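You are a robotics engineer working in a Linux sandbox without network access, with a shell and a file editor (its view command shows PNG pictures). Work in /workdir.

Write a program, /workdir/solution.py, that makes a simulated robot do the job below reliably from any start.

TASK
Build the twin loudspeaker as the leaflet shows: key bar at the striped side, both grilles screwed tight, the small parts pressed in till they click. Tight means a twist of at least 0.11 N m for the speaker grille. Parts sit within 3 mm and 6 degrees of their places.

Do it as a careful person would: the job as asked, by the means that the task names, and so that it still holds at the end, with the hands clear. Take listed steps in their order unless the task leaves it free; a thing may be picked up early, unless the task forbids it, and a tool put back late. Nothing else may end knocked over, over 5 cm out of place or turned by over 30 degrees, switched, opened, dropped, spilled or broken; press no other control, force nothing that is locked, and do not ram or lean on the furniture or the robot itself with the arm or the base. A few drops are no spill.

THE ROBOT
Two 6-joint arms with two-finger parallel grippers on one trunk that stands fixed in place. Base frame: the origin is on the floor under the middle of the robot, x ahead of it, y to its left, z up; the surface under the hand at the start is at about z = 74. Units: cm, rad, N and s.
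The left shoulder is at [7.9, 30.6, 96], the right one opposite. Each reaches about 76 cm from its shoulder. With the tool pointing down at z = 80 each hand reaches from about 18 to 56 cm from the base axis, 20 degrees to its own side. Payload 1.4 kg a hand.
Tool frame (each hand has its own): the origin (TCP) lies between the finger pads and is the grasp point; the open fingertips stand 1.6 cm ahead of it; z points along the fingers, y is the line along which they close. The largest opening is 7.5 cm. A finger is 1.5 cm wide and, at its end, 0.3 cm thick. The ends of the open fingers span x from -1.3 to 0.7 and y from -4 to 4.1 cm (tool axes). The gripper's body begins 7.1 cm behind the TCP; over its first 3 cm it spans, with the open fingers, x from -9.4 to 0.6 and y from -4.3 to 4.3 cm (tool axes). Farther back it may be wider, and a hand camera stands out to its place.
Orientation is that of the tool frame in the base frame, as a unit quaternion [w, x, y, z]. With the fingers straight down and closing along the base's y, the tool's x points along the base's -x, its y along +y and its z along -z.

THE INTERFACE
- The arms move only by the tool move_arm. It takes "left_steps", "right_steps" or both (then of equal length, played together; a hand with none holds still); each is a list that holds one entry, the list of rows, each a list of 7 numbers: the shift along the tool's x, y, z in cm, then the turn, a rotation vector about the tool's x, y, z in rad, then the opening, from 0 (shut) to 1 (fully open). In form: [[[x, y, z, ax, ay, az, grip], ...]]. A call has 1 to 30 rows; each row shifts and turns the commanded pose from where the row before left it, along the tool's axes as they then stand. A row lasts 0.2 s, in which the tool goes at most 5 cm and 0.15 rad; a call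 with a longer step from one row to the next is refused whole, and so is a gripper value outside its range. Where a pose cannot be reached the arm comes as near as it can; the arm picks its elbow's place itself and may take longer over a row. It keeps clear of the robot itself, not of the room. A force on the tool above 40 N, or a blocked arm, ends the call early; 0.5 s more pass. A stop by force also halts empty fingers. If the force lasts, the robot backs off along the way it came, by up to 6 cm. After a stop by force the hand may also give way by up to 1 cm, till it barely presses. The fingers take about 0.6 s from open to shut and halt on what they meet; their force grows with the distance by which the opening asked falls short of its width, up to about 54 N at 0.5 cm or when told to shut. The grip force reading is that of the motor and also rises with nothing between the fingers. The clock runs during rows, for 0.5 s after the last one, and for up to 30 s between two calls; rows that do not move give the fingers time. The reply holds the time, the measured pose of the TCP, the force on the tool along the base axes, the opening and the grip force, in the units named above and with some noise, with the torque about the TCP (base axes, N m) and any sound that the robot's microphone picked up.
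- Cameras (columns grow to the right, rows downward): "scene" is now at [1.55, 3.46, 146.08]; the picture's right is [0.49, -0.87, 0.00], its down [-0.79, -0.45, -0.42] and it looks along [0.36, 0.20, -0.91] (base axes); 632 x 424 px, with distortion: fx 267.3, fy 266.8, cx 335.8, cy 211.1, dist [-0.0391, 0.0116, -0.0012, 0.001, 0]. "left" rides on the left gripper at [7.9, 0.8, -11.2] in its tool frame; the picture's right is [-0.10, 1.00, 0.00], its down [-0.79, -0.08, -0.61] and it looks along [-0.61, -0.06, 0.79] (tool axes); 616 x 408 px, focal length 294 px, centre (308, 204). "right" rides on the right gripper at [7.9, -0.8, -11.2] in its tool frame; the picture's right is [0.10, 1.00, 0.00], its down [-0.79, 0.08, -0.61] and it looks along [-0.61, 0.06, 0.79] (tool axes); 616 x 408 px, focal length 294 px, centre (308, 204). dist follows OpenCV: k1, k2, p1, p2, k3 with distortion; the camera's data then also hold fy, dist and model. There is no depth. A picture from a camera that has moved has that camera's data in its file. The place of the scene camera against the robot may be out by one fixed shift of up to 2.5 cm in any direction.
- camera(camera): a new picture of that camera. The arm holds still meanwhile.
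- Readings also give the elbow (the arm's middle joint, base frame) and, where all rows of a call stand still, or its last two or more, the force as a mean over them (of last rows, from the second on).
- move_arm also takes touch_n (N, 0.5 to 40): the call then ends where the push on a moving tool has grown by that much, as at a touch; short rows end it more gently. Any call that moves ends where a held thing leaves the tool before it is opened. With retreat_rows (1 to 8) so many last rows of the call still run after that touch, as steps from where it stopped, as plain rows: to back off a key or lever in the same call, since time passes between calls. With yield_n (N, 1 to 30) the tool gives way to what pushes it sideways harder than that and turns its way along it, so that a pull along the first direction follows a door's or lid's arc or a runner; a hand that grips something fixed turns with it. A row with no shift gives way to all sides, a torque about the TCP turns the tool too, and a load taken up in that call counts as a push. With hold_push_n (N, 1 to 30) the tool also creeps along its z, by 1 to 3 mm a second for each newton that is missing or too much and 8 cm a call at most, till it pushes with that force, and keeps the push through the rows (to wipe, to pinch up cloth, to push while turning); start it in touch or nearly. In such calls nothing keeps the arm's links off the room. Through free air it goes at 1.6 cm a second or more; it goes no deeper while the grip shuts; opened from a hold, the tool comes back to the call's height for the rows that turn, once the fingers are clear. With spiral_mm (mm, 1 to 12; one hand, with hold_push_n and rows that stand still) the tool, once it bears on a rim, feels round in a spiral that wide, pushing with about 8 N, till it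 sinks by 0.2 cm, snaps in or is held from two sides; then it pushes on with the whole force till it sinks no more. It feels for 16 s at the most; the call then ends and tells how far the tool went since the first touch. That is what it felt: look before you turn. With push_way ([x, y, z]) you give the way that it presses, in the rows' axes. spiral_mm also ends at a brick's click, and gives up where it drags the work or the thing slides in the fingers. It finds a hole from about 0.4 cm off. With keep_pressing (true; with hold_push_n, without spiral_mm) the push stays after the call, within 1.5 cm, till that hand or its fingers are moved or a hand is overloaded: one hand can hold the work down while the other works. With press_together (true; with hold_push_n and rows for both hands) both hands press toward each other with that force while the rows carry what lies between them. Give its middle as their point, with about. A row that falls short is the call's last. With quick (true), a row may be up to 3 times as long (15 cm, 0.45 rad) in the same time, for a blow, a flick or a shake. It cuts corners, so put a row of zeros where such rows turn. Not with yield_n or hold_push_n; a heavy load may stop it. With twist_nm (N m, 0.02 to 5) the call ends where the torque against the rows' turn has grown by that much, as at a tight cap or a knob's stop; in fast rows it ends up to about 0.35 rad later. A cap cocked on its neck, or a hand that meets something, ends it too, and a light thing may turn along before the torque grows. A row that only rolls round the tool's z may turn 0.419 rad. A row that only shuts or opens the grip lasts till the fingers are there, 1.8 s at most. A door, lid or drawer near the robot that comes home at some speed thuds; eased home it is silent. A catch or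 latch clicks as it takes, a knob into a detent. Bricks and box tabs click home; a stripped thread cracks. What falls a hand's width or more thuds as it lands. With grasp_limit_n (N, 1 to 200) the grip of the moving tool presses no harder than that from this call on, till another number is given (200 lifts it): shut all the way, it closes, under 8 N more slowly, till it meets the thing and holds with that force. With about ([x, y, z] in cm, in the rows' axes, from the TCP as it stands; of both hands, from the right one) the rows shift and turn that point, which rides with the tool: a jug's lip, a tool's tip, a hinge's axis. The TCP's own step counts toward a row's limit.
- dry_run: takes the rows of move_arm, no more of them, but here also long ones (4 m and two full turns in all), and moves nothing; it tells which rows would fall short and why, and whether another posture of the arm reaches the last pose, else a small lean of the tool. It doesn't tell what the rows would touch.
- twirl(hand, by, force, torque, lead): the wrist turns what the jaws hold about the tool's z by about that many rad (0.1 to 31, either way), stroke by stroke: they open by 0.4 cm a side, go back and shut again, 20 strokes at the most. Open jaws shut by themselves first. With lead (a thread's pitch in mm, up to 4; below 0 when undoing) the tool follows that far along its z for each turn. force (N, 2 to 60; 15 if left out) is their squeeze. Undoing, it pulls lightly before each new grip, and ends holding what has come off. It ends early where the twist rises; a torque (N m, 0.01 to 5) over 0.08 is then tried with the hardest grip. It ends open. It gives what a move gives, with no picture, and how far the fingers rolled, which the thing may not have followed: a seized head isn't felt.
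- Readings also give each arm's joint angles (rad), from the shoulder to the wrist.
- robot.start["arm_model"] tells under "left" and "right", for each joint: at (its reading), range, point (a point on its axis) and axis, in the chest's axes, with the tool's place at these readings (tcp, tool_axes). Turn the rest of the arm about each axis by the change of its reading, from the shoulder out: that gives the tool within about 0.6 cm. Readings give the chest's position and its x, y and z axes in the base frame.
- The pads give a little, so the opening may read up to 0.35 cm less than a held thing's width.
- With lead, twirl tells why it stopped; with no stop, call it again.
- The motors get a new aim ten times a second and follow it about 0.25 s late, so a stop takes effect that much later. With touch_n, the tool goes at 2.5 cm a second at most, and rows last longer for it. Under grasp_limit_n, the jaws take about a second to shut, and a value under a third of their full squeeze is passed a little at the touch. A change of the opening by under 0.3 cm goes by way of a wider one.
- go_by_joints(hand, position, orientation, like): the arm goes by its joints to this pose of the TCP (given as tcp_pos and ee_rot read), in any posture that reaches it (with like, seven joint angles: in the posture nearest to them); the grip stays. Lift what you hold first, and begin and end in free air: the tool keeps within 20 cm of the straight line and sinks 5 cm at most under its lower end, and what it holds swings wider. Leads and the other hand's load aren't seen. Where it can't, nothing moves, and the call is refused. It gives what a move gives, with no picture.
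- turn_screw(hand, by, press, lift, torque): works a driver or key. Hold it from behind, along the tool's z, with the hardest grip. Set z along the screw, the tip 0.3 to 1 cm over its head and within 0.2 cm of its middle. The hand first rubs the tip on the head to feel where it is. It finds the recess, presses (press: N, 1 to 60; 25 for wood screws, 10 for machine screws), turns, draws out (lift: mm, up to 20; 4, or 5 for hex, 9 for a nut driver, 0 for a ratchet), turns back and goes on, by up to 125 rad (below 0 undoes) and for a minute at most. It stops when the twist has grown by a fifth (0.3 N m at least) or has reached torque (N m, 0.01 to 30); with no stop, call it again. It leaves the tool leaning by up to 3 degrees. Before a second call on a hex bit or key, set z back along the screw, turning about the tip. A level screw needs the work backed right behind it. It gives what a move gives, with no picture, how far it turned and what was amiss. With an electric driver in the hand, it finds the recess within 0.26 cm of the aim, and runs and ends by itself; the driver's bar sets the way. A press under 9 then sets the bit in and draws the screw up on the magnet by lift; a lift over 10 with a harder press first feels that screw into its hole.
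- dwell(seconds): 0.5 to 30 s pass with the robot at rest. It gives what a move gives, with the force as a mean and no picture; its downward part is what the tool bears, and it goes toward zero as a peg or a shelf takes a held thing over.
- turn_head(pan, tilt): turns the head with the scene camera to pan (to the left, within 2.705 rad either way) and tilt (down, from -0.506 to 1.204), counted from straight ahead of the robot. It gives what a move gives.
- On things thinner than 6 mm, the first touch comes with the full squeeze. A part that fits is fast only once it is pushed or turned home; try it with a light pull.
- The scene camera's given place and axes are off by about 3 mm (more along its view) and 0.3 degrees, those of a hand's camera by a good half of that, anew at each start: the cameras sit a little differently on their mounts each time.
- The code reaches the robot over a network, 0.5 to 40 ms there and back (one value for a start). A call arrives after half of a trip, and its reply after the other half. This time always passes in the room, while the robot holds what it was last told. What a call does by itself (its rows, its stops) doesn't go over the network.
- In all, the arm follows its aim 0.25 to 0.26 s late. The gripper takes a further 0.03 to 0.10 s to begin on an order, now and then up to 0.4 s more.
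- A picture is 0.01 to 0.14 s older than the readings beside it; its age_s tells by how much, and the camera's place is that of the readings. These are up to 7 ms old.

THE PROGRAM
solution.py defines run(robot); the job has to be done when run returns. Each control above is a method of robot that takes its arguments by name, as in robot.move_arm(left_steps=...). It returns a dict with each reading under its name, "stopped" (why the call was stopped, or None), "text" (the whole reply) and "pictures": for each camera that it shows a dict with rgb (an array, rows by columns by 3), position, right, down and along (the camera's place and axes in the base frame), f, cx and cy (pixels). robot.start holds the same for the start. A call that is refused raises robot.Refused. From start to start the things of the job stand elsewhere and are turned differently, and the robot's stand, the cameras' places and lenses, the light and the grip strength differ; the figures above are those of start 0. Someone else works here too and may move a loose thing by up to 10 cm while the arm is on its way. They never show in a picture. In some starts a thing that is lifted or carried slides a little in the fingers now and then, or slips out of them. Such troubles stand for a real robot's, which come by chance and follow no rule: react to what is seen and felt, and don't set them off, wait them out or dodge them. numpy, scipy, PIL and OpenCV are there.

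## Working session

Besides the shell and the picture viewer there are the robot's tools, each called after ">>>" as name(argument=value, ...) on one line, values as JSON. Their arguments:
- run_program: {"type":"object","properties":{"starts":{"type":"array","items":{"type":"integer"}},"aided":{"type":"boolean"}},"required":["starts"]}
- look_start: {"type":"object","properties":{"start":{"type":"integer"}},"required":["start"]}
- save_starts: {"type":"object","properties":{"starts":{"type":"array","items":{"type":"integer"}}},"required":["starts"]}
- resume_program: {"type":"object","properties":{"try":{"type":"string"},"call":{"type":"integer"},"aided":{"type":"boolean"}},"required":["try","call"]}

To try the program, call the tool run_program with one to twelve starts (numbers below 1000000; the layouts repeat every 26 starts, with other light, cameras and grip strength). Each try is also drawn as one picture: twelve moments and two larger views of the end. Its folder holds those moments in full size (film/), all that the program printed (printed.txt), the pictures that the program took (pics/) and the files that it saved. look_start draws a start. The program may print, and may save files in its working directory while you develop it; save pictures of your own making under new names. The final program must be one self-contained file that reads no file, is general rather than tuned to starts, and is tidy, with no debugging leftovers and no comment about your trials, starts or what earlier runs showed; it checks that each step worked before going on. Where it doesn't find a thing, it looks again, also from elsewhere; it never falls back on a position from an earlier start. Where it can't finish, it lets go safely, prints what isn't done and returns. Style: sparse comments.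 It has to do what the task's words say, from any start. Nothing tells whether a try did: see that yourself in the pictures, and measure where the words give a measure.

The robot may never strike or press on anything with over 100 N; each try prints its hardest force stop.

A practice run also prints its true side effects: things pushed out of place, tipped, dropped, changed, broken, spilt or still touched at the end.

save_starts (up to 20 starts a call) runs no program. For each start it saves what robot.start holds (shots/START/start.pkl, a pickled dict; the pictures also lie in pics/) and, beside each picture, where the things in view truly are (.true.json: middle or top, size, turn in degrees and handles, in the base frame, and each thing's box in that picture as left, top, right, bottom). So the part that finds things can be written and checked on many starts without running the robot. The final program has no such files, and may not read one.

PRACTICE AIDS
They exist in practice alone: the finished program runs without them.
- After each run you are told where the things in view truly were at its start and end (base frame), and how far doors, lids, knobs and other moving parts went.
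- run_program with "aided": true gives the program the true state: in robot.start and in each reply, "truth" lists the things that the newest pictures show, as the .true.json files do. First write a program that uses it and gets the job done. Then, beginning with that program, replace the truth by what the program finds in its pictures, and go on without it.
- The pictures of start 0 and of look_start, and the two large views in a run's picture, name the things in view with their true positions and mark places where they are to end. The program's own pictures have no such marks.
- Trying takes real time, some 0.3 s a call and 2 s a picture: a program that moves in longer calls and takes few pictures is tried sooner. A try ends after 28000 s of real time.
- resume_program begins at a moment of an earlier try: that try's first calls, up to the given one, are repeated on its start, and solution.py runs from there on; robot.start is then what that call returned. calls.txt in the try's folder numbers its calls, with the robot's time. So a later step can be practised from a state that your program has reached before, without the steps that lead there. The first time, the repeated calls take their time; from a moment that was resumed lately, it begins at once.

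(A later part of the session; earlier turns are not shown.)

```bash
cd /workdir && cat src/k_plan.py && cat src/j_motion.py
```

```text
# ---------------------------------------------------------------- choosing grips and places

TURNS = (0, 0.3, -0.3, 0.6, -0.6, 0.9, -0.9, 1.2, -1.2, 1.5, -1.5, 1.85, -1.85)
PITCHES = (0.17, 0.0, 0.32, -0.2, 0.46, 0.58, 0.7, 0.8, 0.9, -0.4, -0.55)
FAR_PITCHES = (0.7, 0.8, 0.88, 0.94, 0.98, 1.01, 1.04, 1.07, 1.1, 1.13)


class Seat:
    """Where a part belongs on its host, how deep it goes in and how much play it has there.
    press, for a part that clicks in, is the height at which fingertips push it home and how far apart.
    thread is how much further down a part screws. The finer the fit, the less the hand should lean,
    since its camera can't tell distance."""

    def __init__(self, name, on, at, depth, play, press=None, thread=0.0):
        self.name, self.on, self.local = name, on, Pose(at)
        self.depth, self.play, self.press, self.thread, self.thing = depth, play, press, thread, None
        self.short = 0.45 * depth if press else 0.05 if thread else 0.6
        self.lean = 0.3 if play < 0.15 else 0.6

    @property
    def host(self):
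        return self.on.thing if isinstance(self.on, Seat) else self.on

    @property
    def pose(self):
        return self.host.pose @ self.local


class Grip:
    """A way to hold a thing: the tool's pose and the middle of the grip, in the thing's frame.
    The open hand may come at it askew, and leave it to the pads to turn it square."""

    def __init__(self, arm, tool, point, width, cost, askew=Pose()):
        self.arm, self.tool, self.point, self.width, self.cost = arm, tool, np.array(point, float), width, cost
        self.strain, self.opening, self.askew = cost, None, askew

    @property
    def onset(self):
        return self.askew @ self.tool


class Place:
    """Where a held thing is to go, how far short of it the fingers let it come, and how wide they may open there."""

    def __init__(self, pose, cost, short, opening):
        self.pose, self.cost, self.short, self.opening = pose, cost, short, opening


def heading(R):
    return np.arctan2(-R[0, 1], R[1, 1])


def pitch_of(R):
    return np.arctan2(-R[2, 0], -R[2, 2])


def way_out(R):
    """The steepest way along which open fingers slide off what lies between them."""
    return unit(UP - R[2, 1] * R[:, 1])


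class Planner(Motion):
    @staticmethod
    def strain(arm, pose):
        """What it costs to work with the tool at this pose; infinite if it can't be done."""
        q = arm.joints(pose, 0.04)
        if q is None or arm.joints(pose.shifted(3 * UP), 0.01) is None:
            return np.inf
        margin = np.minimum(q - Q_LO, Q_HI - q)
        pitch = pitch_of(pose.R)
        return 4 * np.maximum(0.2 - margin, 0).sum() + 2 * max(0.65 + BEND - q[2], 0) + 0.12 * abs(q[5]) \
            + 0.3 * abs(q[4] - PI / 2) + abs(pitch - 0.15) + 2 * max(pitch - 0.5, 0) + max(-pitch, 0)

    def hand_gap(self, arm, pose, width, obstacles, table=True):
        pts, room = arm.points(width)
        gap = self.clearance(pose(pts), room, obstacles, 1.5, False)
        return min(gap, (pose(pts)[:, 2] - room).min() - TABLE + 0.2) if table else gap

    def grips(self, thing):
        """All grips that an arm can reach, the best first. Whether they are free is left to vet."""
        pose, out = thing.pose, []
        for rank, (point, closing, width, reach) in enumerate(thing.kind.grips):
            spot, any_way = pose(point), closing is None and abs(pose.R[2, 2]) > 0.97
            for arm in self.arms:
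                azimuth, far = bearing(arm, spot)
                if any_way:
                    ways = [rz(azimuth + turn)[:, 1] for turn in TURNS]
                else:
                    y = unit(np.cross(UP, pose.R[:, 2])) if closing is None else pose.R @ rz(closing)[:, 0]
                    ways = [y, -y] if abs(y[2]) < 0.75 else []
                for y in ways * int(far < 77):
                    z = unit(y * y[2] - UP)
                    square = np.c_[np.cross(y, z), y, z]
                    off, styles = wrap(azimuth - heading(square)), [(0, 0, 0, reach, PITCHES, 0.1 * rank)]
                    if far > (60 if abs(off) < 0.8 else 52) and abs(off) < (0.1 if any_way else 1.6):
                        spare = 0.07 * width if closing is None else np.ptp(pose(thing.kind.hull) @ square[:, 0]) / 2 - 0.7
                        styles += [(skew, roll, share * spare, 1.42, FAR_PITCHES, 1 + 5 * abs(skew) + 6 * abs(roll) + share)
                                   for skew in {0, np.clip(off, -0.3, 0.3), np.clip(off, -0.6, 0.6)}
                                   for share in ((0, 1, 2, 3, 4) if any_way else (0, 0.5, 1))
                                   for roll in (0, 0.2, -0.2, 0.4, -0.4)[:5 if far > 69 else 1]]
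                    for skew, roll, back, out_by, pitches, penalty in styles:
                        middle = spot + back * square[:, 0]
                        chord = np.sqrt(width ** 2 - 4 * max(back - 0.16, 0) ** 2) if any_way else width
                        for pitch in pitches:
                            R = square @ ry(-pitch)
                            askew = Pose(spot, rz(skew) @ rotm(roll * R[:, 2])) @ Pose(-spot)
                            tool = Pose(middle - R @ [0.05 + 0.25 * np.sin(pitch) * (out_by == reach), 0, out_by], R)
                            tool.p[2] += max(TABLE + 0.14 - tool(finger_points(width))[:, 2].min(), 0)
                            cost = self.strain(arm, askew @ tool) + penalty + thing.kind.mass * 1.5 * norm((middle - thing.centre)[:2])
                            if cost < np.inf:
                                out.append(Grip(arm, pose.inv @ tool, pose.inv(middle), chord, cost, pose.inv @ askew @ pose))
        return sorted(out, key=lambda g: g.cost)

    def vet(self, thing, grip, obstacles):
        """Find how wide the fingers may open on their way to a grip."""
        for rise in np.arange(0, 0.4 if thing.parent is None else 0.6, 0.05):
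            lifted = grip.tool.shifted(rise * thing.pose.R[2])
            if thing.shape.distance(lifted(finger_points(grip.width + 0.5))).min() > 0.1 and (
                    thing.parent is None or self.hand_gap(grip.arm, thing.pose @ lifted, grip.width + 0.4, obstacles) > 0.2):
                break
        else:
            return False
        arm, tool = grip.arm, thing.pose @ grip.askew @ lifted
        span, up = grip.width + norm(rotv(grip.askew.R)) * thing.kind.radius * 1.4, way_out(tool.R)
        for penalty, extra in ((0, 1.8), (0.2, 1.2), (0.7, 0.7), (1.5, 0.4)):
            opening = min(span + extra, OPEN)
            gap = min(self.hand_gap(arm, tool.shifted(h * up), w, obstacles)
                      for h, w in ((0, opening), (0, grip.width), (1.5, opening), (3, opening)))
            swept = np.concatenate([tool.shifted(h * up)(finger_points(opening)) for h in (0, 0.6, 1.3, 2)])
            if gap > 0.2 and thing.shape.distance(thing.pose.inv(swept)).min() > 0.09:
                view = max(self.hiding(tool.shifted(h * up)(arm.mount.p), thing.centre, thing) for h in (1, 3))
                grip.tool, grip.opening = lifted, opening
                grip.cost += penalty + 2 * max(0.3 - gap, 0) + 3 * view + max(0.8 - opening + span, 0)
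                grip.cost += 1.5 * sum(a is arm and norm(tool.minus(p) * [1, 1, 1, 6, 6, 6]) < 2.2 for a, p in self.failed_grips)
                return view < 1.5
        return False

    def place(self, grip, pose, obstacles, short=0.0, limit=np.inf):
        """Whether the grip can bring its thing to within short above this pose."""
        arm, tool = grip.arm, pose @ grip.tool
        if limit <= 0 or not -0.7 < pitch_of(tool.R) < 1.2 or abs(tool.R[2, 1]) > 0.75:
            return None
        cost = self.strain(arm, tool) + 2 * abs(tool.R[2, 1])
        if TRUNK.hides(pose.p + circle(0, 0, 1, 0, 4), tool(arm.mount.p), 0.4).any():
            return None
        rise = 0.0
        while rise <= short and cost + rise < limit:
            gap = self.hand_gap(arm, tool.shifted(rise * UP), grip.width, obstacles)
            for penalty, extra in ((0, 1.0), (0.4, 0.5)) * int(gap > 0.04):
                opening = min(grip.width + extra, OPEN)
                if all(self.hand_gap(arm, tool.shifted((rise + h) * UP), opening, obstacles) > (0.12 if h else 0.04) for h in (0, 0.5, 2)):
                    return Place(pose, cost + penalty + rise, rise, opening)
            rise += max(0.06, 0.05 - gap)
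        return None

    def placing(self, grip, kind, pose, obstacles, short=0.1, limit=np.inf):
        """The best place among those that the thing's symmetry makes alike, or None."""
        y = grip.tool.R[:, 1]
        if kind.period:
            turns = np.arange(0, 6.28, kind.period)
        elif abs(pose.R[2, 2]) > 0.97:
            turns = (bearing(grip.arm, pose.p)[0] - heading(pose.R @ grip.tool.R) + np.array(TURNS)) * np.sign(pose.R[2, 2])
        else:
            turns = np.arctan2(pose.R[2, 1], pose.R[2, 0]) - np.arctan2(y[1], y[0]) + np.array([PI / 2, -PI / 2])
        best = None
        for turn in turns:
            found = self.place(grip, pose @ Pose(R=rz(turn)), obstacles, short, limit)
            if found and found.cost < limit:
                best, limit = found, found.cost
        return best

    def offers(self, thing, obstacles):
        """The free grips, about the best first, without those that a round thing makes alike."""
        given = []
        for grip in self.grips(thing):
            key = grip.arm, round(pitch_of(thing.pose.R @ grip.tool.R), 2), round(grip.point[2], 1)
            if given.count(key) < 3 and self.vet(thing, grip, obstacles):
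                if not thing.kind.period and abs(thing.pose.R[2, 2]) > 0.97:
                    given += [key] * (3 if grip.cost < grip.strain + 0.1 else 1)
                given += [key] * int(grip.strain > 3)
                yield grip

    def choose(self, thing, pose, short=0.1, offers=None, obstacles=None, lean=np.inf):
        """The cheapest way to bring a thing to a pose in one move: cost, grip and place."""
        obstacles, best = obstacles or self.obstacles(thing), (np.inf, None, None)
        for grip in offers or self.offers(thing, obstacles):
            if grip.strain > best[0]:
                break
            cost = grip.cost + 0.2 * (grip.arm not in self.unparked) + 20 * max(pitch_of(grip.tool.R) - lean, 0)
            place = self.placing(grip, thing.kind, pose, obstacles, short, best[0] - cost)
            if place:
                best = cost + place.cost, grip, place
        return best

    def room_at(self, points, but, keep_off=None):
        """How far each point of the table is from everything on it, and from the case if it stood at keep_off."""
        P = np.c_[points, np.full(len(points), TABLE + 0.3)]
        out = np.minimum(self.inland(P), P[:, 0] - 19)
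        if keep_off is not None:
            out = np.minimum(out, norm(np.maximum(np.abs(keep_off.inv(P)[:, :2]) - [11.3, 5.8], 0)) - 0.7)
        for t in self.things:
            if t is not but and t.parent is None:
                lo, hi, Q = t.kind.hull.min(0)[:2], t.kind.hull.max(0)[:2], t.pose.inv(P)[:, :2]
                gap = norm(Q - np.clip(Q, lo, hi)) if t.name in LARGE else norm((P - t.centre)[:, :2]) - t.kind.radius
                out = np.minimum(out, gap - 1.0 * (t.name in ("case", "leaflet")))
        return out

    def spots(self, thing, toward, keep_off=None):
        """Free spots of the table within easy reach as cost, place and turn (None for any), the best first."""
        grid = np.stack(np.meshgrid(np.arange(26, 58, 2.0), np.arange(-56, 57, 2.0)), -1).reshape(-1, 2)
        far = np.array([norm(grid - shoulder(arm.side)[:2]) for arm in toward]).min(0)
        grid, far = grid[(far < 56) & (far > 24)], far[(far < 56) & (far > 24)]
        cost = 0.12 * np.maximum(far - 43, 0) + 0.1 * np.maximum(30 - far, 0) + 0.02 * norm(grid - thing.centre[:2])
        if thing.name in SMALL:
            room = self.room_at(grid, thing, keep_off) - thing.kind.radius
            out = [(c + 0.25 * max(5.5 - r, 0), p, None) for c, p, r in zip(cost, grid, room) if r > 1.5]
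        else:
            plan = np.array([(x, y, 0) for x in np.linspace(-11, 11, 11) for y in np.linspace(-5.5, 5.5, 6)])
            out = []
            for yaw in np.arange(12) * PI / 12:
                room = self.room_at((grid[:, None] + (plan @ rz(yaw).T)[:, :2]).reshape(-1, 2), thing, keep_off)
                out += [(c + 0.5 * max(3 - r, 0), p, yaw) for c, p, r in zip(cost, grid, room.reshape(len(grid), -1).min(1)) if r > 1.0]
        return sorted(out, key=lambda o: o[0])

    def staging(self, thing, seat=None, keep_off=None):
        """The cheapest way to put a thing down elsewhere, from where it goes well to its seat: cost, grip and place."""
        kind, here, obstacles = thing.kind, thing.local, self.obstacles(thing)
        offers = list(self.offers(thing, obstacles))
        toward = [min(self.arms, key=lambda a: bearing(a, seat.pose.p)[1])] if seat else self.arms
        spots, options = [], []
        for cost, spot, yaw in self.spots(thing, toward, keep_off) + self.spots(thing, self.arms, keep_off):
            reached = any(bearing(arm, np.r_[spot, 0])[1] < 60 for arm in {g.arm for g in offers})
            if reached and len(spots) < 6 and all(norm(spot - p) > 9 or yaw != y for _, p, y in spots):
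                spots.append((cost, spot, yaw))
        for cost, spot, yaw in spots * bool(offers):
            for R in kind.rests[:1] if here.tilt < 0.1 else kind.rests:
                level = abs(R[2, 2]) > 0.999
                for turn in np.arange(0, kind.period + 0.01 if level else 6.28, PI / 6) if yaw is None else (yaw, yaw + PI):
                    pose = kind.resting(*spot, rz(turn) @ R)
                    first, grip, place = self.choose(thing, pose, 0.1, offers, obstacles)
                    if grip and (norm(pose.p - here.p) > 5 or norm(place.pose.minus(here)[3:]) > 0.4):
                        options.append((first + cost, grip, place))
        best = np.inf, None, None
        for cost, grip, place in sorted(options, key=lambda o: o[0])[:40]:
            if cost + 0.5 < best[0]:
                thing.local = place.pose
                onward = self.choose(thing, seat.pose, seat.short, lean=seat.lean)[0] if seat else np.inf
                thing.local = here
                best = min(best, (cost + min(onward, 7 * bool(seat) + 2 * place.pose.tilt), grip, place), key=lambda o: o[0])
        return best

    def accessible(self, seat, obstacles):
        """Whether some grip leaves room for the hand at a seat."""
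        thing = self.named(seat.name)[0]
        here, thing.local = thing.local, seat.pose
        grips, thing.local = self.grips(thing), here
        high = seat.pose.shifted(seat.short * UP)
        return any(self.hand_gap(g.arm, high @ g.tool, g.width + 1, obstacles) > 0.2 for g in grips if g.cost < 1.3)

    def bench_spots(self, case):
        """Poses for the case in good reach of the arms, with what stands in their way, the best first."""
< truncated lines 264-327 >
... room[k]).min())
        return out

    def carried_points(self, arm):
        return arm.points(max(arm.width, arm.grip * OPEN), None if arm.held is None else arm.held.local(arm.held.kind.skin))

    @staticmethod
    def raised(arm, q, height):
        pose = arm.model(q)[0]
        inward = unit((shoulder(arm.side) - pose.p) * [1, 1, 0])
        for back in (0, 0.3, 0.7, 1.2):
            higher = arm.joints(pose.shifted(height * (UP + back * inward)), 0.0)
            if higher is not None:
                return higher
        return q - [0, height / 50, 0, 0, 0, 0]

    def route(self, arm, goal):
        """Readings that lead straight up, across in free air, and straight down to goal."""
        pts, room = self.carried_points(arm)
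        obstacles, want = self.obstacles(), 2.2 + 1.5 * arm.doubt()

        def free(qs):
            return self.clearance(np.concatenate([arm.model(q)[0](pts[::2]) for q in qs]), np.tile(room[::2], len(qs)),
                                  obstacles, want + 1)

        def ladder(q, extra):
            steps = [q]
            while len(steps) < 10 and (free(steps[-1:]) < want + 0.3 or extra > 0):
                extra -= 1.5 * (free(steps[-1:]) >= want + 0.3)
                steps.append(self.raised(arm, q, 1.5 * len(steps)))
            return steps

        best = -np.inf, None
        for extra, fold in ((0, 0), (1.5, 0), (3, 0), (6, 0), (3, 0.5), (6, 0.5), (9, 0), (6, 1)):
            up, down = ladder(arm.q, extra), ladder(goal, extra)
            across = [up[-1], down[-1]]
            if fold:
                tucked = [q + fold * np.r_[0, PARK[1:4] - q[1:4], 0, 0] for q in across]
                across[1:1] = tucked
            gap = min(free(np.linspace(a, b, 2 + int(norm(b - a) / 0.06))) for a, b in zip(across, across[1:]))
            if gap > best[0]:
                best = gap, up[1:] + across[1:-1] + down[::-1]
            if gap > want:
                break
        return best[1]

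    def rise(self, arm, height=2.5):
        arm.lead([self.raised(arm, arm.q, h) for h in np.linspace(0, height, 4)[1:]], speed=0.4)

    def travel(self, arm, goal, exact=False, speed=0.8):
        q = arm.joints(goal, 0.0) if isinstance(goal, Pose) else goal
        if q is None:
            raise Trouble("out of reach")
        for other in self.arms:
            if other is not arm and other in self.unparked and goal is not PARK:
                self.park(other)
        self.unparked.add(arm)
        for _ in range(2):
            if arm.adrift or norm(arm.aim - arm.q) > 0.05:
                self.rise(arm, 3)
                arm.resync(arm.q)
            if arm.lead(self.route(arm, q), speed=speed):
                return arm.resync(arm.aim) if exact else None
            arm.adrift = True
        raise Trouble("the %s arm was stopped on its way" % arm.side)

    def park(self, arm):
        if arm in self.unparked:
            self.travel(arm, PARK)
            self.unparked.discard(arm)

    def viewpoint(self, arm, point, azimuth, pitch, distance, row=130):
        R, mount = stance(azimuth, pitch), arm.mount
        return Pose(point - distance * unit(R @ mount.R @ [0, (row - 204) / 294, 1]) - R @ mount.p, R)

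    def can_look(self, arm, pose, obstacles):
        pts, room = self.carried_points(arm)
        need = 1.5 + 2 * arm.doubt()
        return arm.joints(pose, 0.08) is not None and self.clearance(pose(pts), room, obstacles, need + 1) > need

    def hiding(self, eye, point, but=None):
        """The share of a spot that things hide from eye, or more than all of it behind the robot's trunk."""
        rim = point + circle(0, 0, 0.8, 0, 6)
        behind = [t.shape.hides(t.pose.inv(rim), t.pose.inv(eye), 0.15) for t in self.things
                  if t is not but and 1 < norm(t.centre - point) < 18 + t.kind.radius]
        return np.any(behind + [np.zeros(6)], 0).mean() + 2 * TRUNK.hides(rim, eye, 0.4).any()

    def look_at(self, point, distance=24, avoid=(), thing=None, slant=0.15):
        """A hand camera's view of point, from another side than those in avoid, or None."""
        obstacles, options = self.obstacles(), []
        for arm in self.arms:
            azimuth, reach = bearing(arm, point)
            for turn in (0, 0.4, -0.4, 0.9, -0.9, 1.5, -1.5):
                for pitch in (0.15, -0.15, 0.4, 0.65):
                    for far in (1, 1.25, 1.55):
                        pose = self.viewpoint(arm, point, azimuth + turn, pitch, distance * far)
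                        eye = pose(arm.mount.p)
                        same = sum(np.exp(-(norm(unit(eye - point) - unit(e - point)) / 0.35) ** 2) for e in avoid)
                        cost = 0.2 * abs(turn) + abs(pitch - slant) + 2 * (far - 1) + 2 * same + reach / 40
                        options.append((cost + 0.5 * (arm not in self.unparked), arm, pose, eye))
        best = np.inf, None, None
        for cost, arm, pose, eye in sorted(options, key=lambda o: o[0]):
            if cost < best[0] and self.can_look(arm, pose, obstacles):
                stretch = max(BEND + 0.7 - arm.joints(pose)[2], 0)
                best = min(best, (cost + 3 * self.hiding(eye, point, thing) + 2 * stretch, arm, pose), key=lambda o: o[0])
        if best[1] is not None:
            self.travel(best[1], best[2])
            return best[1].view()

    def orient(self, view, thing):
        """Observe a nearly symmetric thing, and weigh up which way round it stands."""
        others, pose = self.covers(view, thing.centre, thing.kind.radius, thing), thing.local
        fits = []
        for turn in (0, PI):
            thing.local = pose @ Pose(R=rz(turn))
            fits.append(thing.sight(view, others))
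        flip = int(fits[1].match > fits[0].match)
        best, half = fits[flip], Pose(R=rz(PI))
        thing.local = pose @ half if flip and best.good else pose
        if best.good:
            other = track(view, thing.shape, best.pose @ half, prior_info([0.05] * 3 + [0.005] * 3), others, (2, 1.5, 1.5))
            lead = (best.match - other.match) * best.count + (1 - 2 * flip) * thing.lead
            thing.accept(view, best)
            thing.local = thing.local @ half if lead < 0 else thing.local
            thing.lead, thing.sure = abs(lead), abs(lead) > 50
        return best.good

    def calibrate(self, arm, looks):
        """Learn the arm's errors by looking at the large things from many postures."""
        good = 0
        for _ in range(looks + 6):
            targets = [t for t in self.things if t.name in ("case", "baffle", "rack")]
            obstacles, best = self.obstacles(), (-np.inf, None)
            for _ in range(150):
                thing = targets[self.dice.integers(len(targets))]
                first = arm.doubt() > 0.8
                point = thing.centre + [*self.dice.uniform(-3, 3, 2) * (not first), 1]
                turn, pitch = self.dice.uniform([-1.6, -0.25], [1.6, 0.7]) * (0.5 if first else 1)
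                pose = self.viewpoint(arm, point, bearing(arm, point)[0] + turn, pitch, self.dice.uniform(20, 32) + 10 * first, 115)
                q = arm.joints(pose, 0.1)
                if q is not None and self.can_look(arm, pose, obstacles):
                    S = self.belief.spread(self.belief.rows((arm.at, arm.model(q)[1])) * np.c_[[1, 1, 1, 15, 15, 15]])
                    gain = (1 if first else np.trace(S)) * (0.4 if thing.name == "rack" else 1 if thing.sure else 2) \
                        / norm(pose(arm.mount.p) - point)
                    best = max(best, (gain * self.dice.uniform(0.7, 1), pose), key=lambda o: o[0])
            if best[1] is None:
                break
            self.travel(arm, best[1])
            good += self.see_large(arm.view())
            if good >= looks:
                return True
        return False

    @staticmethod
    def in_sight(view, P, things, margin):
        seen = view.clear(view.project(P), margin) & ~TRUNK.hides(P, view.cam.p, 0.5)
        for t in things:
            if t.name in LARGE:
                seen &= ~t.shape.hides(t.pose.inv(P), t.pose.inv(view.cam.p), 0.5)
        return seen

    def share_seen(self, view, thing):
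        pose = thing.pose
        P = pose(thing.kind.skin)
        if view.cam.inv(P)[:, 2].min() < 2:
            return 0.0
        seen = view.clear(view.project(P), 2)
        for shape, at, grow in self.covers(view, thing.centre, thing.kind.radius, thing):
            seen &= ~shape.hides(at.inv(P), at.inv(view.cam.p), -0.03)
        return seen.mean()

    def see_large(self, view):
        """Observe the case, baffle and rack as far as they show. Tells whether one was found."""
        found = False
        shown = [(self.share_seen(view, t), t) for t in self.things if t.name in ("case", "baffle", "rack")]
        for share, thing in sorted(shown, key=lambda s: -s[0] / norm(s[1].centre - view.cam.p)):
            if share > 0.4 and norm(thing.centre - view.cam.p) < 55:
                if thing.kind.period > PI and not thing.sure:
                    found |= self.orient(view, thing)
                else:
                    good = self.observe(view, thing).good or share > 0.6 and self.follow(view, thing)
                    thing.astray = not good and (thing.astray or share > 0.8)
                    found |= good
        return found

    def follow(self, view, thing):
        """Observe a large thing that may have been pushed a little, with what is built into it."""
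        root, kept = lineage(thing)[0], self.belief.P.copy()
        root.stir(1.2, 0.06)
        if self.observe(view, thing, 0.55).good:
            return True
        self.belief.P = kept
        return False

    def scan(self, view, within=36):
        """Bring the list up to date with all that a close view shows."""
        self.see_large(view)
        near = np.flatnonzero((norm(CELLS - view.cam.p) < within) & (view.cam.inv(CELLS)[:, 2] > 5))
        self.unseen[near[self.in_sight(view, CELLS[near], self.things, 12)]] *= 0.2
        known, doubtful = [], []
        for t in list(self.things):
            plain = t.name in SMALL and t.parent is None and norm(t.centre - view.cam.p) < within \
                and self.share_seen(view, t) > 0.85
            (doubtful if plain and not (t.sure and self.confirm(view, t)) else known).append(t)
        for guess in self.find_small(view, known, within + 4):
            twins = [t for t in self.things if t.name in SMALL and t.parent is None and norm(t.centre - guess.centre) < 1.3
                     or t in doubtful and t.name == guess.name and norm(t.centre - guess.centre) < 3]
            if not any(t not in doubtful for t in twins):
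                self.rethink(view, known, twins, [guess] + guess.rivals)
        for t in doubtful:
            if t in self.things:
                self.rethink(view, known, [t], [])

    def rethink(self, view, known, twins, guesses):
        """Put in place of doubtful things what best explains this view and the last ones of their spot."""
        guesses = guesses + [g for t in twins for g in t.guesses]
        for t in twins:
            self.forget(t)
        if not guesses:
            return
        look = view, view.blind | self.taken(view, known, 2), self.covers(view, guesses[0].centre, 3, among=known)
        looks = [look for t in twins for look in t.looks][-2:] + [look]
        trials = weigh(looks, guesses)
        trial, best = trials[0], trials[0][-1]
        rivals = [t for t in trials if not t[-1].like(best)]
        margin = evidence(trial) - max([0] + [evidence(t) for t in rivals])
        match = sum(g.support for g in trial) / max(sum(g.fit.count for g in trial), 1)
        say("  rethink", best.name, best.centre[:2], "%.0f" % np.degrees(best.pose.tilt), len(looks), "m%.2f margin %.0f of %.0f" % (match, margin, evidence(trial)), ["%.2f/%.2f" % (g.match, g.share) for g in trial], [(t[-1].name, round(np.degrees(t[-1].pose.tilt))) for t in rivals[:1]])
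        if match > 0.4 and best.match > 0.3 and any(g.plain(0.15) for g in trial):
            thing = self.note_down(view, best.name, best.pose, 0.15)
            if len(looks) == 1:
                sure = best.seen > 0.8 and match > 0.6 and best.plain(0.3) and best.pose.tilt < 0.01 and margin > 10 and not self.wary
            else:
                sure = match > 0.47 and any(g.plain(0.3) and g.seen > 0.6 for g in trial) and (margin > 10 or len(looks) > 2)
            thing.sure = sure and self.observe(view, thing, 0.35).good
            if not thing.sure:
                thing.looks, thing.guesses = looks, [max(t, key=lambda g: g.match) for t in [trial] + rivals[:5]]

    def confirm(self, view, thing):
        """Observe a thing, if its edges are plain, or faint and its colours are there."""
        fit = thing.sight(view, self.covers(view, thing.centre, thing.kind.radius, thing), 0.42 if thing.pose.tilt < 0.01 else 0.33)
        if fit.good and not (thing.sure and fit.match > 0.54):
            self.colours(view)
            guess = Patch.around(view, view.blind, thing.name, fit.pose).judge(thing.name, fit.pose)
            guess.match = fit.match
            fit.good = guess.plain(0.15)
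        if fit.good:
            thing.accept(view, fit)
        return fit.good

    def survey(self, pan=0.0):
        for arm in self.arms:
            self.park(arm)
        self.robot.turn_head(pan=pan, tilt=1.0)
        view = self.head.view()
        if self.table is None:
            self.find_table(view)
        if not self.named("leaflet"):
            self.find_leaflet(view)
        self.find_large(view)
        for guess in self.find_small(view, list(self.things), 150, topple=False):
            if guess.match > 0.3 and min(bearing(arm, guess.pose.p)[1] for arm in self.arms) < 80:
                self.note_down(view, guess.name, guess.pose, 0.3)
        return view

    def inspect(self, distance=26):
        """Have a close look at each thing that isn't known for sure."""
        eyes = []
        for _ in range(60):
            todo = [t for t in self.things if t.name in SMALL and not t.sure]
            if not todo:
                return
            side = -1 if self.arms[1] in self.unparked else 1
            thing = max(todo, key=lambda t: side * t.centre[1])
            spot = thing.centre
            before = [eye for at, eye in eyes if norm(at - spot) < 2]
            near = [t.centre for t in todo if norm(t.centre - spot) < 12 and not before and not thing.looks and distance > 20]
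            view = len(before) < 4 and self.look_at(np.mean(near + [spot], 0), 19 if thing.looks else distance,
                                                    before + [look[0].cam.p for look in thing.looks], thing, 0.15 + 0.4 * (len(thing.looks) == 1))
            if view:
                eyes.append((spot, view.cam.p))
                self.scan(view)
            else:
                self.forget(thing)
```

```bash
cd /workdir && cat src/h_find.py src/i_sight.py src/g_things.py
```

```text
# ---------------------------------------------------------------- telling things from the table
# Colours are logarithmic and taken against the table's: brightness from and to, red and blue tint,
# the least and most of that tint, and its scatter.

PAINTS = {
    "teal": (-1.3, 0.1, -0.82, 0.32, 0.5, 1.3, 0.09), "navy": (-1.0, -0.1, -0.37, 0.51, 0.6, 1.2, 0.06),
    "blue": (-0.9, 0.15, -0.62, 0.78, 0.6, 1.15, 0.08), "slate": (-1.3, -0.3, -0.08, 0.25, 0.6, 1.2, 0.04),
    "black": (-2.5, -0.6, -0.07, 0.23, 0.3, 1.4, 0.06), "red": (-1.3, -0.15, 0.9, 0.07, 0.3, 1.3, 0.08),
    "orange": (-1.5, 0.05, 0.45, -0.55, 0.4, 1.7, 0.1), "yellow": (-0.8, 0.15, 0.13, -0.93, 0.3, 1.25, 0.08),
    "green": (-1.2, -0.2, -0.75, -0.24, 0.4, 1.4, 0.1), "cream": (-0.5, 0.6, -0.015, 0.08, None, 1.2, 0.017),
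    "foam": (-0.55, 0.55, -0.03, 0.14, None, 1.15, 0.02), "white": (-0.4, 0.75, -0.04, 0.18, None, 1.1, 0.02),
    "silver": (-0.6, 0.7, -0.095, 0.215, 0.6, 1.25, 0.04), "steel": (-1.15, 0.45, -0.07, 0.19, 0.0, 1.15, 0.035),
    "mirror": (-0.9, 0.2, -0.08, 0.19, 0.0, 1.15, 0.035), "dim": (-1.6, 0.2, -0.03, 0.1, 0.0, 1.5, 0.3),
    "gold": (-1.2, 0.3, 0.2, -0.55, 0.3, 1.3, 0.08), "mirrored table": (-0.9, 0.45, -0.07, 0.19, 0.0, 0.4, 0.04),
}
PALE = ("rivet", "white", "knob")


def fill(image, uv, value=1):
    cv2.fillConvexPoly(image, cv2.convexHull(np.rint(np.clip(uv, -3000, 3000) * 8).astype(np.int32)), value, shift=3)
    return image


def grown(mask, by):
    return cv2.dilate(mask.astype(np.uint8), cv2.getStructuringElement(cv2.MORPH_ELLIPSE, (2 * by + 1,) * 2)) > 0


def ramp(x, lo, hi):
    return np.clip((x - lo) / (hi - lo), 0, 1)


def silhouette(view, kind, pose):
    mask = np.zeros((view.h, view.w), np.uint8)
    for P, _ in kind.shape.lumps:
        Q = view.cam.inv(pose(P))
        if Q[:, 2].max() > 1:
            fill(mask, view.lens(Q))
    return mask > 0


class Colours:
    """A view's colours against those of the table around."""

    def __init__(self, view, seed):
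        L = np.log(view.soft + 6)
        F = np.dstack([L.mean(2), L[..., 0] - L[..., 1], L[..., 2] - L[..., 1]])
        warm = seed & (F[..., 2] < -0.06) & (np.abs(F[..., 1]) < 0.15)
        usual = np.median(F[warm], 0) if warm.sum() > 300 else np.array([4.8, 0.0, -0.19])
        D, limits = F - usual, (0.08, -0.6, 0.6)
        for _ in range(2):
            bare = (norm(D[..., 1:]) < limits[0]) & (D[..., 0] > limits[1]) & (D[..., 0] < limits[2]) & ~view.blind
            sums = cv2.resize(np.dstack([F * bare[..., None], bare]).astype(np.float32), None, fx=0.25, fy=0.25,
                              interpolation=cv2.INTER_AREA)
            sums = cv2.GaussianBlur(sums, (0, 0), 3 if view.dist is not None else 7) + 1e-3 * np.r_[usual, 1].astype(np.float32)
            D, limits = F - cv2.resize(sums[..., :3] / sums[..., 3:], F.shape[1::-1]), (0.045, -0.25, 0.1)
        self.D = D
        tint, light = norm(D[..., 1:]), D[..., 0]
        self.fore = np.max([ramp(tint + 0.04 * np.minimum(light, 0), 0.05, 0.1), ramp(-light, 0.8, 1.1),
                            ramp(light, 0.1, 0.22) * ramp(D[..., 2], 0.01, 0.035)], 0)

    def fits(self, paint, window=np.s_[:, :]):
        lo, hi, red, blue, least, most, scatter = PAINTS[paint]
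        light, tint, way = self.D[window][..., 0], self.D[window][..., 1:], np.array([red, blue], np.float32)
        share = np.clip(tint @ way / (way @ way), np.clip(1.9 * light, 0, 0.85) if least is None else least, most)
        off = norm(tint - share[..., None] * way) / scatter
        return np.exp(-0.5 * (off ** 2 + ((light - np.clip(light, lo, hi)) / 0.12) ** 2))

    def worth(self, paint, window):
        fit, fore = self.fits(paint, window), self.fore[window]
        return (fore * (1.25 * fit - 0.25) + (1 - fore) * (0.9 * fit - 1)).astype(np.float32)


class Guess:
    def __init__(self, name, pose, score, share):
        self.name, self.pose, self.rest, self.score, self.share, self.match = name, pose, pose, score, share, 0.0

    @property
    def value(self):
        return self.score * (0.3 + self.match)

    @property
    def support(self):
        return self.match * self.fit.count

    @property
    def centre(self):
        return self.pose(KINDS[self.name].centre)

    def like(self, other):
        return self.name == other.name and self.pose.R[:, 2] @ other.pose.R[:, 2] > 0.9

    def plain(self, share):
        """Whether its colours show, or, as a pale or shiny part may melt into the table, its edges."""
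        return self.share > share or self.match > 0.6 and self.share > (-0.25 if self.name in PALE else 0.1)


class Patch:
    """A part of a view in which to try out what stands there."""

    def __init__(self, view, colours, middle, half, hidden):
        self.view, self.colours, self.middle = view, colours, np.asarray(middle, float)
        self.corner = np.rint(self.middle).astype(int) - half
        self.size = 2 * half + 1
        lo, hi = np.clip(self.corner, 0, [view.w, view.h]), np.clip(self.corner + self.size, 0, [view.w, view.h])
        self.window = np.s_[lo[1]:hi[1], lo[0]:hi[0]]
        self.inner = np.s_[lo[1] - self.corner[1]:hi[1] - self.corner[1], lo[0] - self.corner[0]:hi[0] - self.corner[0]]
        self.open = self.padded(~hidden[self.window])
        self.maps = {}

    @classmethod
    def around(cls, view, hidden, name, pose):
        centre = pose(KINDS[name].centre)
        half = int(1.4 * KINDS[name].radius * view.f[0] / view.cam.inv(centre)[2]) + 8
        return cls(view, view.colours, view.project(centre), half, hidden)

    def padded(self, image):
        out = np.zeros((self.size, self.size), np.float32)
        out[self.inner] = image
        return out

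    def worth(self, paint):
        if paint not in self.maps:
            self.maps[paint] = self.padded(self.colours.worth(paint, self.window)) * self.open
        return self.maps[paint]

    def render(self, kind, pose):
        image, paints = np.zeros((self.size, self.size), np.uint8), sorted(kind.paints)
        order = 1 if pose.inv(self.view.cam.p)[2] > kind.centre[2] else -1
        for P, paint in kind.shape.lumps[::order]:
            uv = self.view.project(pose(P)) - self.corner
            fill(image, uv - 0.4 * unit(uv - uv.mean(0)), paints.index(paint) + 1)
        paints = ["mirrored table" if paint == "mirror" and pose.tilt < 0.3 else paint for paint in paints]
        return [(paint, (image == i + 1).astype(np.float32)) for i, paint in enumerate(paints)]

    def judge(self, name, pose, slide=0):
        """How much of the picture's colour it explains, at its best shift within slide pixels."""
        layers = self.render(KINDS[name], pose)
        inner = np.s_[slide:self.size - slide, slide:self.size - slide]
        total = sum(cv2.matchTemplate(self.worth(paint), mask[inner], cv2.TM_CCORR) for paint, mask in layers)
        v, u = np.unravel_index(total.argmax(), total.shape)
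        centre = pose(KINDS[name].centre)
        pose = pose.shifted(self.view.at_height(self.view.project(centre) + [u - slide, v - slide], centre[2]) - centre)
        whole = sum(mask for _, mask in layers)
        seen = (whole[inner] * self.open[v:v + self.size - 2 * slide, u:u + self.size - 2 * slide]).sum()
        guess = Guess(name, pose, total[v, u], total[v, u] / max(seen, 1))
        guess.seen = seen / max(whole.sum(), 1)
        return guess

    def guesses(self, name, slide, toppled, floor):
        kind, out = KINDS[name], []
        for R in kind.rests[1:] if toppled else kind.rests[:1]:
            level = abs(R[2, 2]) > 0.999
            span = kind.period if level else 2 * PI
            for yaw in np.arange(0, max(span, 0.1), PI / (16 if kind.size > 10 else 8)):
                high = kind.resting(0, 0, R, floor)(kind.centre)[2]
                out.append(self.judge(name, kind.resting(*self.view.at_height(self.middle, high)[:2], rz(yaw) @ R, floor), slide))
        return out

    def refine(self, guess, others, reach=0):
        kind = KINDS[guess.name]
        rest = guess.rest.shifted((guess.centre - guess.rest(kind.centre)) * [1, 1, 0])
        lean = 0.002 if abs(rest.R[2, 2]) > 0.9999 else 0.05
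        turn = 0.25 if kind.period or lean > 0.01 else 0.01
        info = prior_info([0.5, 0.5, 0.06 + lean, lean, lean, turn])
        if reach:
            fit = seek(self.view, kind.shape, rest, info, reach, others, tries=2)
        else:
            fit = track(self.view, kind.shape, rest, info, others, (5, 4, 3, 2, 1.5, 1.5) if self.size > 60 else (3, 2, 1.5, 1.5))
        guess = self.judge(guess.name, fit.pose)
        guess.match, guess.fit, guess.rest = fit.match, fit, Pose(rest.p, rz(rotv(fit.pose.R @ rest.R.T)[2]) @ rest.R)
        return guess


def identify(view, colours, blob, hidden, names, others=(), topple=True, floor=TABLE):
    """The likeliest thing behind a blob of pixels, with its rivals, or None."""
    v, u = np.nonzero(blob)
    middle = np.array([u.mean(), v.mean()])
    scale = view.f[0] / (view.cam.inv(view.at_height(middle, floor + 1))[2])
    area = len(u) / scale ** 2
    shares = {paint: colours.fits(paint, (v, u)).mean() for paint in PAINTS}
    names = [name for name in names if area > 0.03 * KINDS[name].radius ** 2
             and max(shares[paint] for paint in KINDS[name].paints) > 0.15]
    if not names:
        return None
    slide = int(min(max(np.ptp(u), np.ptp(v)) / 2, 45) + 3)
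    patches = {name: Patch(view, colours, middle, int(1.25 * KINDS[name].radius * scale) + slide + 2, hidden) for name in names}
    best, rests = None, {}
    for toppled in (False, True)[:1 + topple]:
        if best and best.match > 0.7 and best.score > 0.65 * len(u):
            names = [best.name]
        found = sorted((g for name in names for g in patches[name].guesses(name, slide, toppled, floor)), key=lambda g: -g.score)
        rests.update({(g.name, round(g.pose.tilt, 1)): g for g in found[::-1]})
        for rough in found[:8 if toppled else 4]:
            for reach in (0, int(0.6 * scale))[:1 + (topple and not toppled)]:
                if rough.score > max(0.7 * found[0].score, 0.6 * best.score if best else 0) and not (reach and best.match > 0.7):
                    guess = patches[rough.name].refine(rough, others, reach)
                    if best is None or guess.value > best.value * (1.2 if toppled and best.pose.tilt < 0.01 else 1):
                        best = guess
    if topple and area < 4 and not (best and best.share > 0.3 and best.match > 0.6):
        for key in [key for key in rests if key[0] in PALE]:
            guess = rests[key] = patches[key[0]].refine(rests[key], others, int(0.8 * scale))
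            if guess.match > 0.6 and guess.support > max(14, 1.15 * best.support if best and best.share > 0.15 else 0):
                best = guess
    if best:
        best.rivals = [g for g in rests.values() if not g.like(best) and (g.score > 0.5 * best.score or g.match > 0.5)]
    return best


def weigh(looks, guesses):
    """Try guesses on several views. Tells how each does in each view, the best first."""
    trials = [[Patch.around(view, hidden, guess.name, guess.pose).refine(guess, others, 4) for view, hidden, others in looks]
              for guess in guesses]
    return sorted(trials, key=lambda trial: -evidence(trial))


def evidence(trial):
    return sum((g.match - 0.3) * g.fit.count + g.score / 25 for g in trial) + 6 * (trial[0].rest.tilt < 0.01)


# ---------------------------------------------------------------- looking

LARGE = ("case", "rack", "baffle", "leaflet")
SMALL = [name for name in KINDS if name not in LARGE]
TRUNK = Shape().box(0, 0, 16.8, 43.5, 60, 85.9).drum(6, 30, 6, 85, 100).drum(6, -30, 6, 85, 100)


def blobs(mask, least):
    n, labels, stats, _ = cv2.connectedComponentsWithStats(mask.astype(np.uint8))
    return [labels == i for i in 1 + np.argsort(-stats[1:, 4]) if stats[i, 4] >= least]


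def hull_of(mask):
    return cv2.convexHull(cv2.findNonZero(mask.astype(np.uint8)))[:, 0]


class Sight:
    """Keeps the list of things up to date from pictures."""

    def __init__(self, robot):
        self.robot, self.belief = robot, Belief()
        self.arms = [Arm(robot, side, self.belief) for side in SIDES]
        self.head = Head(robot, self.belief)
        self.things, self.table = self.belief.things, None

    def named(self, name):
        return [t for t in self.things if t.name == name]

    def add(self, name, pose, spread):
        return Thing(self.belief, name, pose, spread)

    def forget(self, thing):
        self.things.remove(thing)
        self.belief.release(thing.at)

    def inland(self, P):
        """How far points lie inside the table's edge."""
        way = unit(np.roll(self.table, -1, 0) - self.table)
        off = np.asarray(P)[..., None, :2] - self.table
        return (way[:, 0] * off[..., 1] - way[:, 1] * off[..., 0]).min(-1)

    def covers(self, view, centre, radius, but=None, among=None):
        """The things that may hide what stands at centre."""
        ray, out = centre - view.cam.p, [(TRUNK, Pose(), 0.3)] * int(view.cam.p[0] < 17)
        for t in self.things if among is None else among:
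            pose = t.pose
            d = pose(t.kind.centre) - view.cam.p
            along = np.clip(d @ ray / (ray @ ray), 0, 1)
            if t is not but and norm(d - along * ray) < t.kind.radius + radius:
                near = but is not None and (t is but.parent or t.parent is but or t.parent is but.parent is not None)
                out.append((t.shape, pose, (-0.012 if t.kind.size > 10 else 0.03) if near else 0.12))
        return out

    def observe(self, view, thing, least=0.45):
        fit = thing.sight(view, self.covers(view, thing.centre, thing.kind.radius, thing), least)
        if fit.good:
            thing.accept(view, fit)
        return fit

    def mask_robot(self, view):
        mask = np.zeros((view.h, view.w), np.uint8)
        if view.owner is self.head:
            fill(mask, view.project(np.array([(x, y, 85.9) for x in (2, 16.9) for y in (-43.6, 43.6)])))
        for arm in self.arms:
            if arm is not view.owner:
                joints, _, tool = chain(arm.side, arm.q + arm.bent(arm.q))
                bones = [joints[0], joints[2], joints[3], joints[4], tool([-3, 0, -7]), tool([5, 0, -10]), tool.p]
                for a, b in zip(bones, bones[1:]):
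                    Q = view.cam.inv(np.array([p + 6 * d for p in (a, b) for d in np.r_[np.eye(3), -np.eye(3)]]))
                    if Q[:, 2].min() > 3:
                        fill(mask, view.lens(Q))
        view.blind = view.blind | (mask > 0)

    def on_table(self, view, margin=0.0):
        uv = np.dstack(np.meshgrid(np.arange(0, view.w, 4) + 1.5, np.arange(0, view.h, 4) + 1.5))
        P = view.at_height(uv, TABLE)
        inside = self.inland(P) if self.table is not None else 1 - np.abs((P[..., :2] - [47, 0]) / [17, 35]).max(-1)
        inside[TRUNK.hides(P.reshape(-1, 3), view.cam.p, 0.2).reshape(inside.shape)] = -1
        return (cv2.resize(inside.astype(np.float32), None, fx=4, fy=4)[:view.h, :view.w] > margin) & ~view.blind

    def colours(self, view):
        if view.colours is None:
            self.mask_robot(view)
            view.colours = Colours(view, self.on_table(view))
        return view.colours

    def find_table(self, view):
        bare = cv2.morphologyEx((self.colours(view).fore < 0.3).astype(np.uint8), cv2.MORPH_OPEN, np.ones((5, 5)))
        top = blobs(bare, 5000)
        if not top:
            raise Trouble("the table isn't in sight")
        P = view.at_height(hull_of(top[0]), TABLE)[:, :2].astype(np.float32)
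        self.table = cv2.convexHull(cv2.boxPoints(cv2.minAreaRect(P)))[:, 0].astype(float)

    def find_leaflet(self, view):
        colours = self.colours(view)
        paper = blobs(cv2.morphologyEx((colours.fits("white") * (colours.D[..., 0] > 0.2) * ~view.blind > 0.2).astype(np.uint8),
                                       cv2.MORPH_CLOSE, np.ones((3, 3))), 1500)
        for blob in paper:
            P = view.at_height(hull_of(blob), TABLE)[:, :2]
            foot = P[np.argsort(P[:, 0])][0]
            legs = [(b - a) * np.sign(b[1] - a[1]) for a, b in zip(P, np.roll(P, 1, 0)) if max(a[0], b[0]) < foot[0] + 20]
            if self.inland(foot) > 0 and legs:
                way = unit(max(legs, key=lambda d: d[1]))
                base = flat(0, 0, np.arctan2(-way[0], way[1]))
                Q = P @ base.R[:2, :2]
                front = Q[Q[:, 0] < Q[:, 0].min() + 2]
                pose = base @ Pose([Q[:, 0].min(), (front[:, 1].min() + front[:, 1].max()) / 2, 0])
                return self.note_down(view, "leaflet", pose, 0.7)

    def note_down(self, view, name, pose, spread):
        """A new thing, tied to the camera that saw it."""
        thing = self.add(name, pose, 3.0)
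        if pose.tilt < 0.01:
            thing.local = flat(*pose.p[:2], pose.yaw, pose.p[2] if pose.p[2] > TABLE + 0.35 else TABLE)
        across = np.linalg.svd([pose.p - view.cam.p])[2][1:]
        self.belief.know(across @ thing.expected(view)[0][:3], across @ (pose.p - thing.local.p), [spread, spread])
        view.owner.place_camera(view)
        return thing

    def find_large(self, view):
        colours, area = self.colours(view), self.on_table(view)
        for name, paint in (("case", "teal"), ("rack", "navy"), ("baffle", "slate")):
            hidden = view.blind | self.taken(view, [t for t in self.things if t.name in LARGE and t.name != "leaflet"], 0)
            mask = (colours.fits(paint) > 0.3) & area & ~hidden & ~self.taken(view, self.named("leaflet") * (name != "case"), 0)
            found = [identify(view, colours, blob, hidden, [name], topple=False) for blob in blobs(mask, 400)[:2]]
            best = max(filter(None, found), key=lambda g: g.value, default=None)
            if best and best.share > 0.3 and not self.named(name):
                self.note_down(view, name, best.pose, 0.25).stir(0, 0.02)

    def taken(self, view, things, margin):
        mask = np.zeros((view.h, view.w), bool)
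        for t in things:
            mask |= silhouette(view, t.kind, t.pose)
        return grown(mask, margin) if margin else mask

    def find_small(self, view, known, within, topple=True):
        """Guesses for whatever shows on the table besides the known things."""
        colours = self.colours(view)
        hidden = ~self.on_table(view, 1.5) | self.taken(view, known, 2)
        odd = (colours.fore > 0.5) & ~hidden
        todo, out = blobs(odd, 3), []
        while todo:
            blob = todo.pop(0)
            v, u = np.nonzero(blob)
            spot = view.at_height([u.mean(), v.mean()], TABLE + 1)
            scale = view.f[0] / view.cam.inv(spot)[2]
            if norm(spot - view.cam.p) > within:
                continue
            if topple and len(u) < scale ** 2:
                blob = odd & ~hidden & grown(blob, int(1.3 * scale))
                todo = [b for b in todo if not (b & blob).any()]
            if not (0.12 if topple else 0.3) < blob.sum() / scale ** 2 < 120:
                continue
            guess = identify(view, colours, blob, hidden, SMALL, self.covers(view, spot, 3, among=known), topple)
            if guess and guess.plain(0.15) and guess.seen > 0.25:
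                out.append(guess)
                hidden = hidden | grown(silhouette(view, KINDS[guess.name], guess.pose), 2)
                todo += [b for b in blobs(blob & ~hidden, 3) if b.sum() < blob.sum()]
        return out


# ---------------------------------------------------------------- the head and the things

class Head:
    def __init__(self, robot, belief):
        self.robot, self.belief = robot, belief
        self.at = belief.block([1.2, 1.2, 1.2, 0.006, 0.006, 0.006])

    def view(self, pic=None):
        view = View(pic or self.robot.camera(camera="scene")["pictures"]["scene"])
        view.owner = self
        self.place_camera(view)
        return view

    def place_camera(self, view):
        view.cam, view.errors = view.told.nudged(self.belief.x[self.at]), (self.at, np.eye(6))


def lineage(thing):
    return lineage(thing.parent) + [thing] if isinstance(thing.parent, Thing) else [thing]


class Thing:
    """Its pose is kept against its parent: the room, a hand or another thing."""

    def __init__(self, belief, name, pose, spread):
        self.belief, self.name, self.kind = belief, name, KINDS[name]
        self.shape, self.sure, self.fitted, self.clicked, self.astray = self.kind.shape, False, False, False, False
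        self.at, self.lead, self.home, self.turned, self.twists = belief.block(np.ones(6)), 0.0, None, 0.0, []
        self.looks, self.guesses = [], []
        self.put(pose, spread)
        belief.things.append(self)

    def __repr__(self):
        return "%s at %.1f, %.1f" % (self.name, *self.centre[:2])

    def put(self, pose, spread, turn=None):
        self.parent, self.local = None, pose
        lean = 0.001 if pose.tilt < 0.01 else 0.04
        turn = turn or min(spread / self.kind.radius, 0.15) * (1 if self.kind.period or lean > 0.01 else 0.05)
        self.belief.reset(self.at, [spread, spread, 0.01 + lean, lean, lean, turn])

    def stir(self, shift, turn, rise=0.0, lean=0.0):
        self.belief.loosen(self.at, [shift, shift, rise, lean, lean, turn])

    @property
    def pose(self):
        return self.local if self.parent is None else self.parent.pose @ self.local

    @property
    def centre(self):
        return self.pose(self.kind.centre)

    def errors(self):
        if self.parent is None:
            return self.belief.rows((self.at, np.eye(6)))
        base = self.parent.pose
        return self.belief.rows((self.at, np.kron(np.eye(2), base.R))) \
            + carried(base.p, base(self.local.p)) @ self.parent.errors()

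    def attach(self, parent):
        pose, G = self.pose, self.errors()
        if parent is not None:
            base = parent.pose
            G = np.kron(np.eye(2), base.R.T) @ (G - carried(base.p, pose.p) @ parent.errors())
            pose = base.inv @ pose
        self.belief.redefine(self.at, G)
        self.parent, self.local = parent, pose

    def expected(self, view):
        """How the thing's apparent pose hangs on the belief, and its covariance."""
        at, A = view.errors
        p = self.pose.p
        G = self.errors() - self.belief.rows((at, carried(view.cam.p, p) @ A))
        ray = p - view.cam.p
        S = self.belief.spread(G) + np.diag(np.square([0.012] * 3 + [0.0012 + 0.025 / self.kind.size ** 2] * 3))
        blur = 0.0012 if self.name in LARGE else (0.003 if self.kind.size > 4.5 else 0.005) * (1 + isinstance(self.parent, Arm))
        S[:3, :3] += np.outer(ray, ray) * (blur * norm(ray) / self.kind.size) ** 2
        return G, S

    def sight(self, view, others=(), least=0.45):
        """Find it in a view near where it is expected."""
        G, S = self.expected(view)
        pose, size = self.pose, self.kind.size
        across = np.linalg.svd([pose.p - view.cam.p])[2][1:]
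        reach = 3 * np.sqrt(np.linalg.eigvalsh(across @ S[:3, :3] @ across.T)[-1]) * view.f[0] / norm(pose.p - view.cam.p)
        info = np.linalg.inv(S)
        if reach < 3.5:
            fit = track(view, self.shape, pose, info, others, (3, 2, 1.5, 1.5))
        else:
            steps = min(int(2 * np.sqrt(S[5, 5]) * size / 1.2), 12)
            turns = np.outer(np.arange(-steps, steps + 1), [0, 0, 0, 0, 0, 1.2 / size])
            fit = seek(view, self.shape, pose, info, min(reach, 70), others, turns)
        if self.name in LARGE and view.dist is None:
            least = max(least, 0.62 if reach > 12 else 0.54)
            if reach > 6 and fit.match < 0.68 and fit.count > 100:
                nudges = np.random.default_rng(0).multivariate_normal(np.zeros(6), 1.5 * S, 20)
                nudges[:, :3] -= nudges[:, :3] @ across.T @ across
                fit = max(fit, seek(view, self.shape, pose, info, min(reach, 70), others, nudges, tries=5), key=lambda f: f.match)
        change = fit.pose.minus(pose)
        fit.surprise = change @ np.linalg.solve(S, change)
        fit.good = fit.match > least and fit.surprise < 40 and fit.count > (25 if self.name in LARGE and reach > 3.5 else 5)
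        return fit

    def accept(self, view, fit):
        G, S = self.expected(view)
        self.belief.learn(G, S, fit.pose.minus(self.pose), fit.info)
        view.owner.place_camera(view)
```

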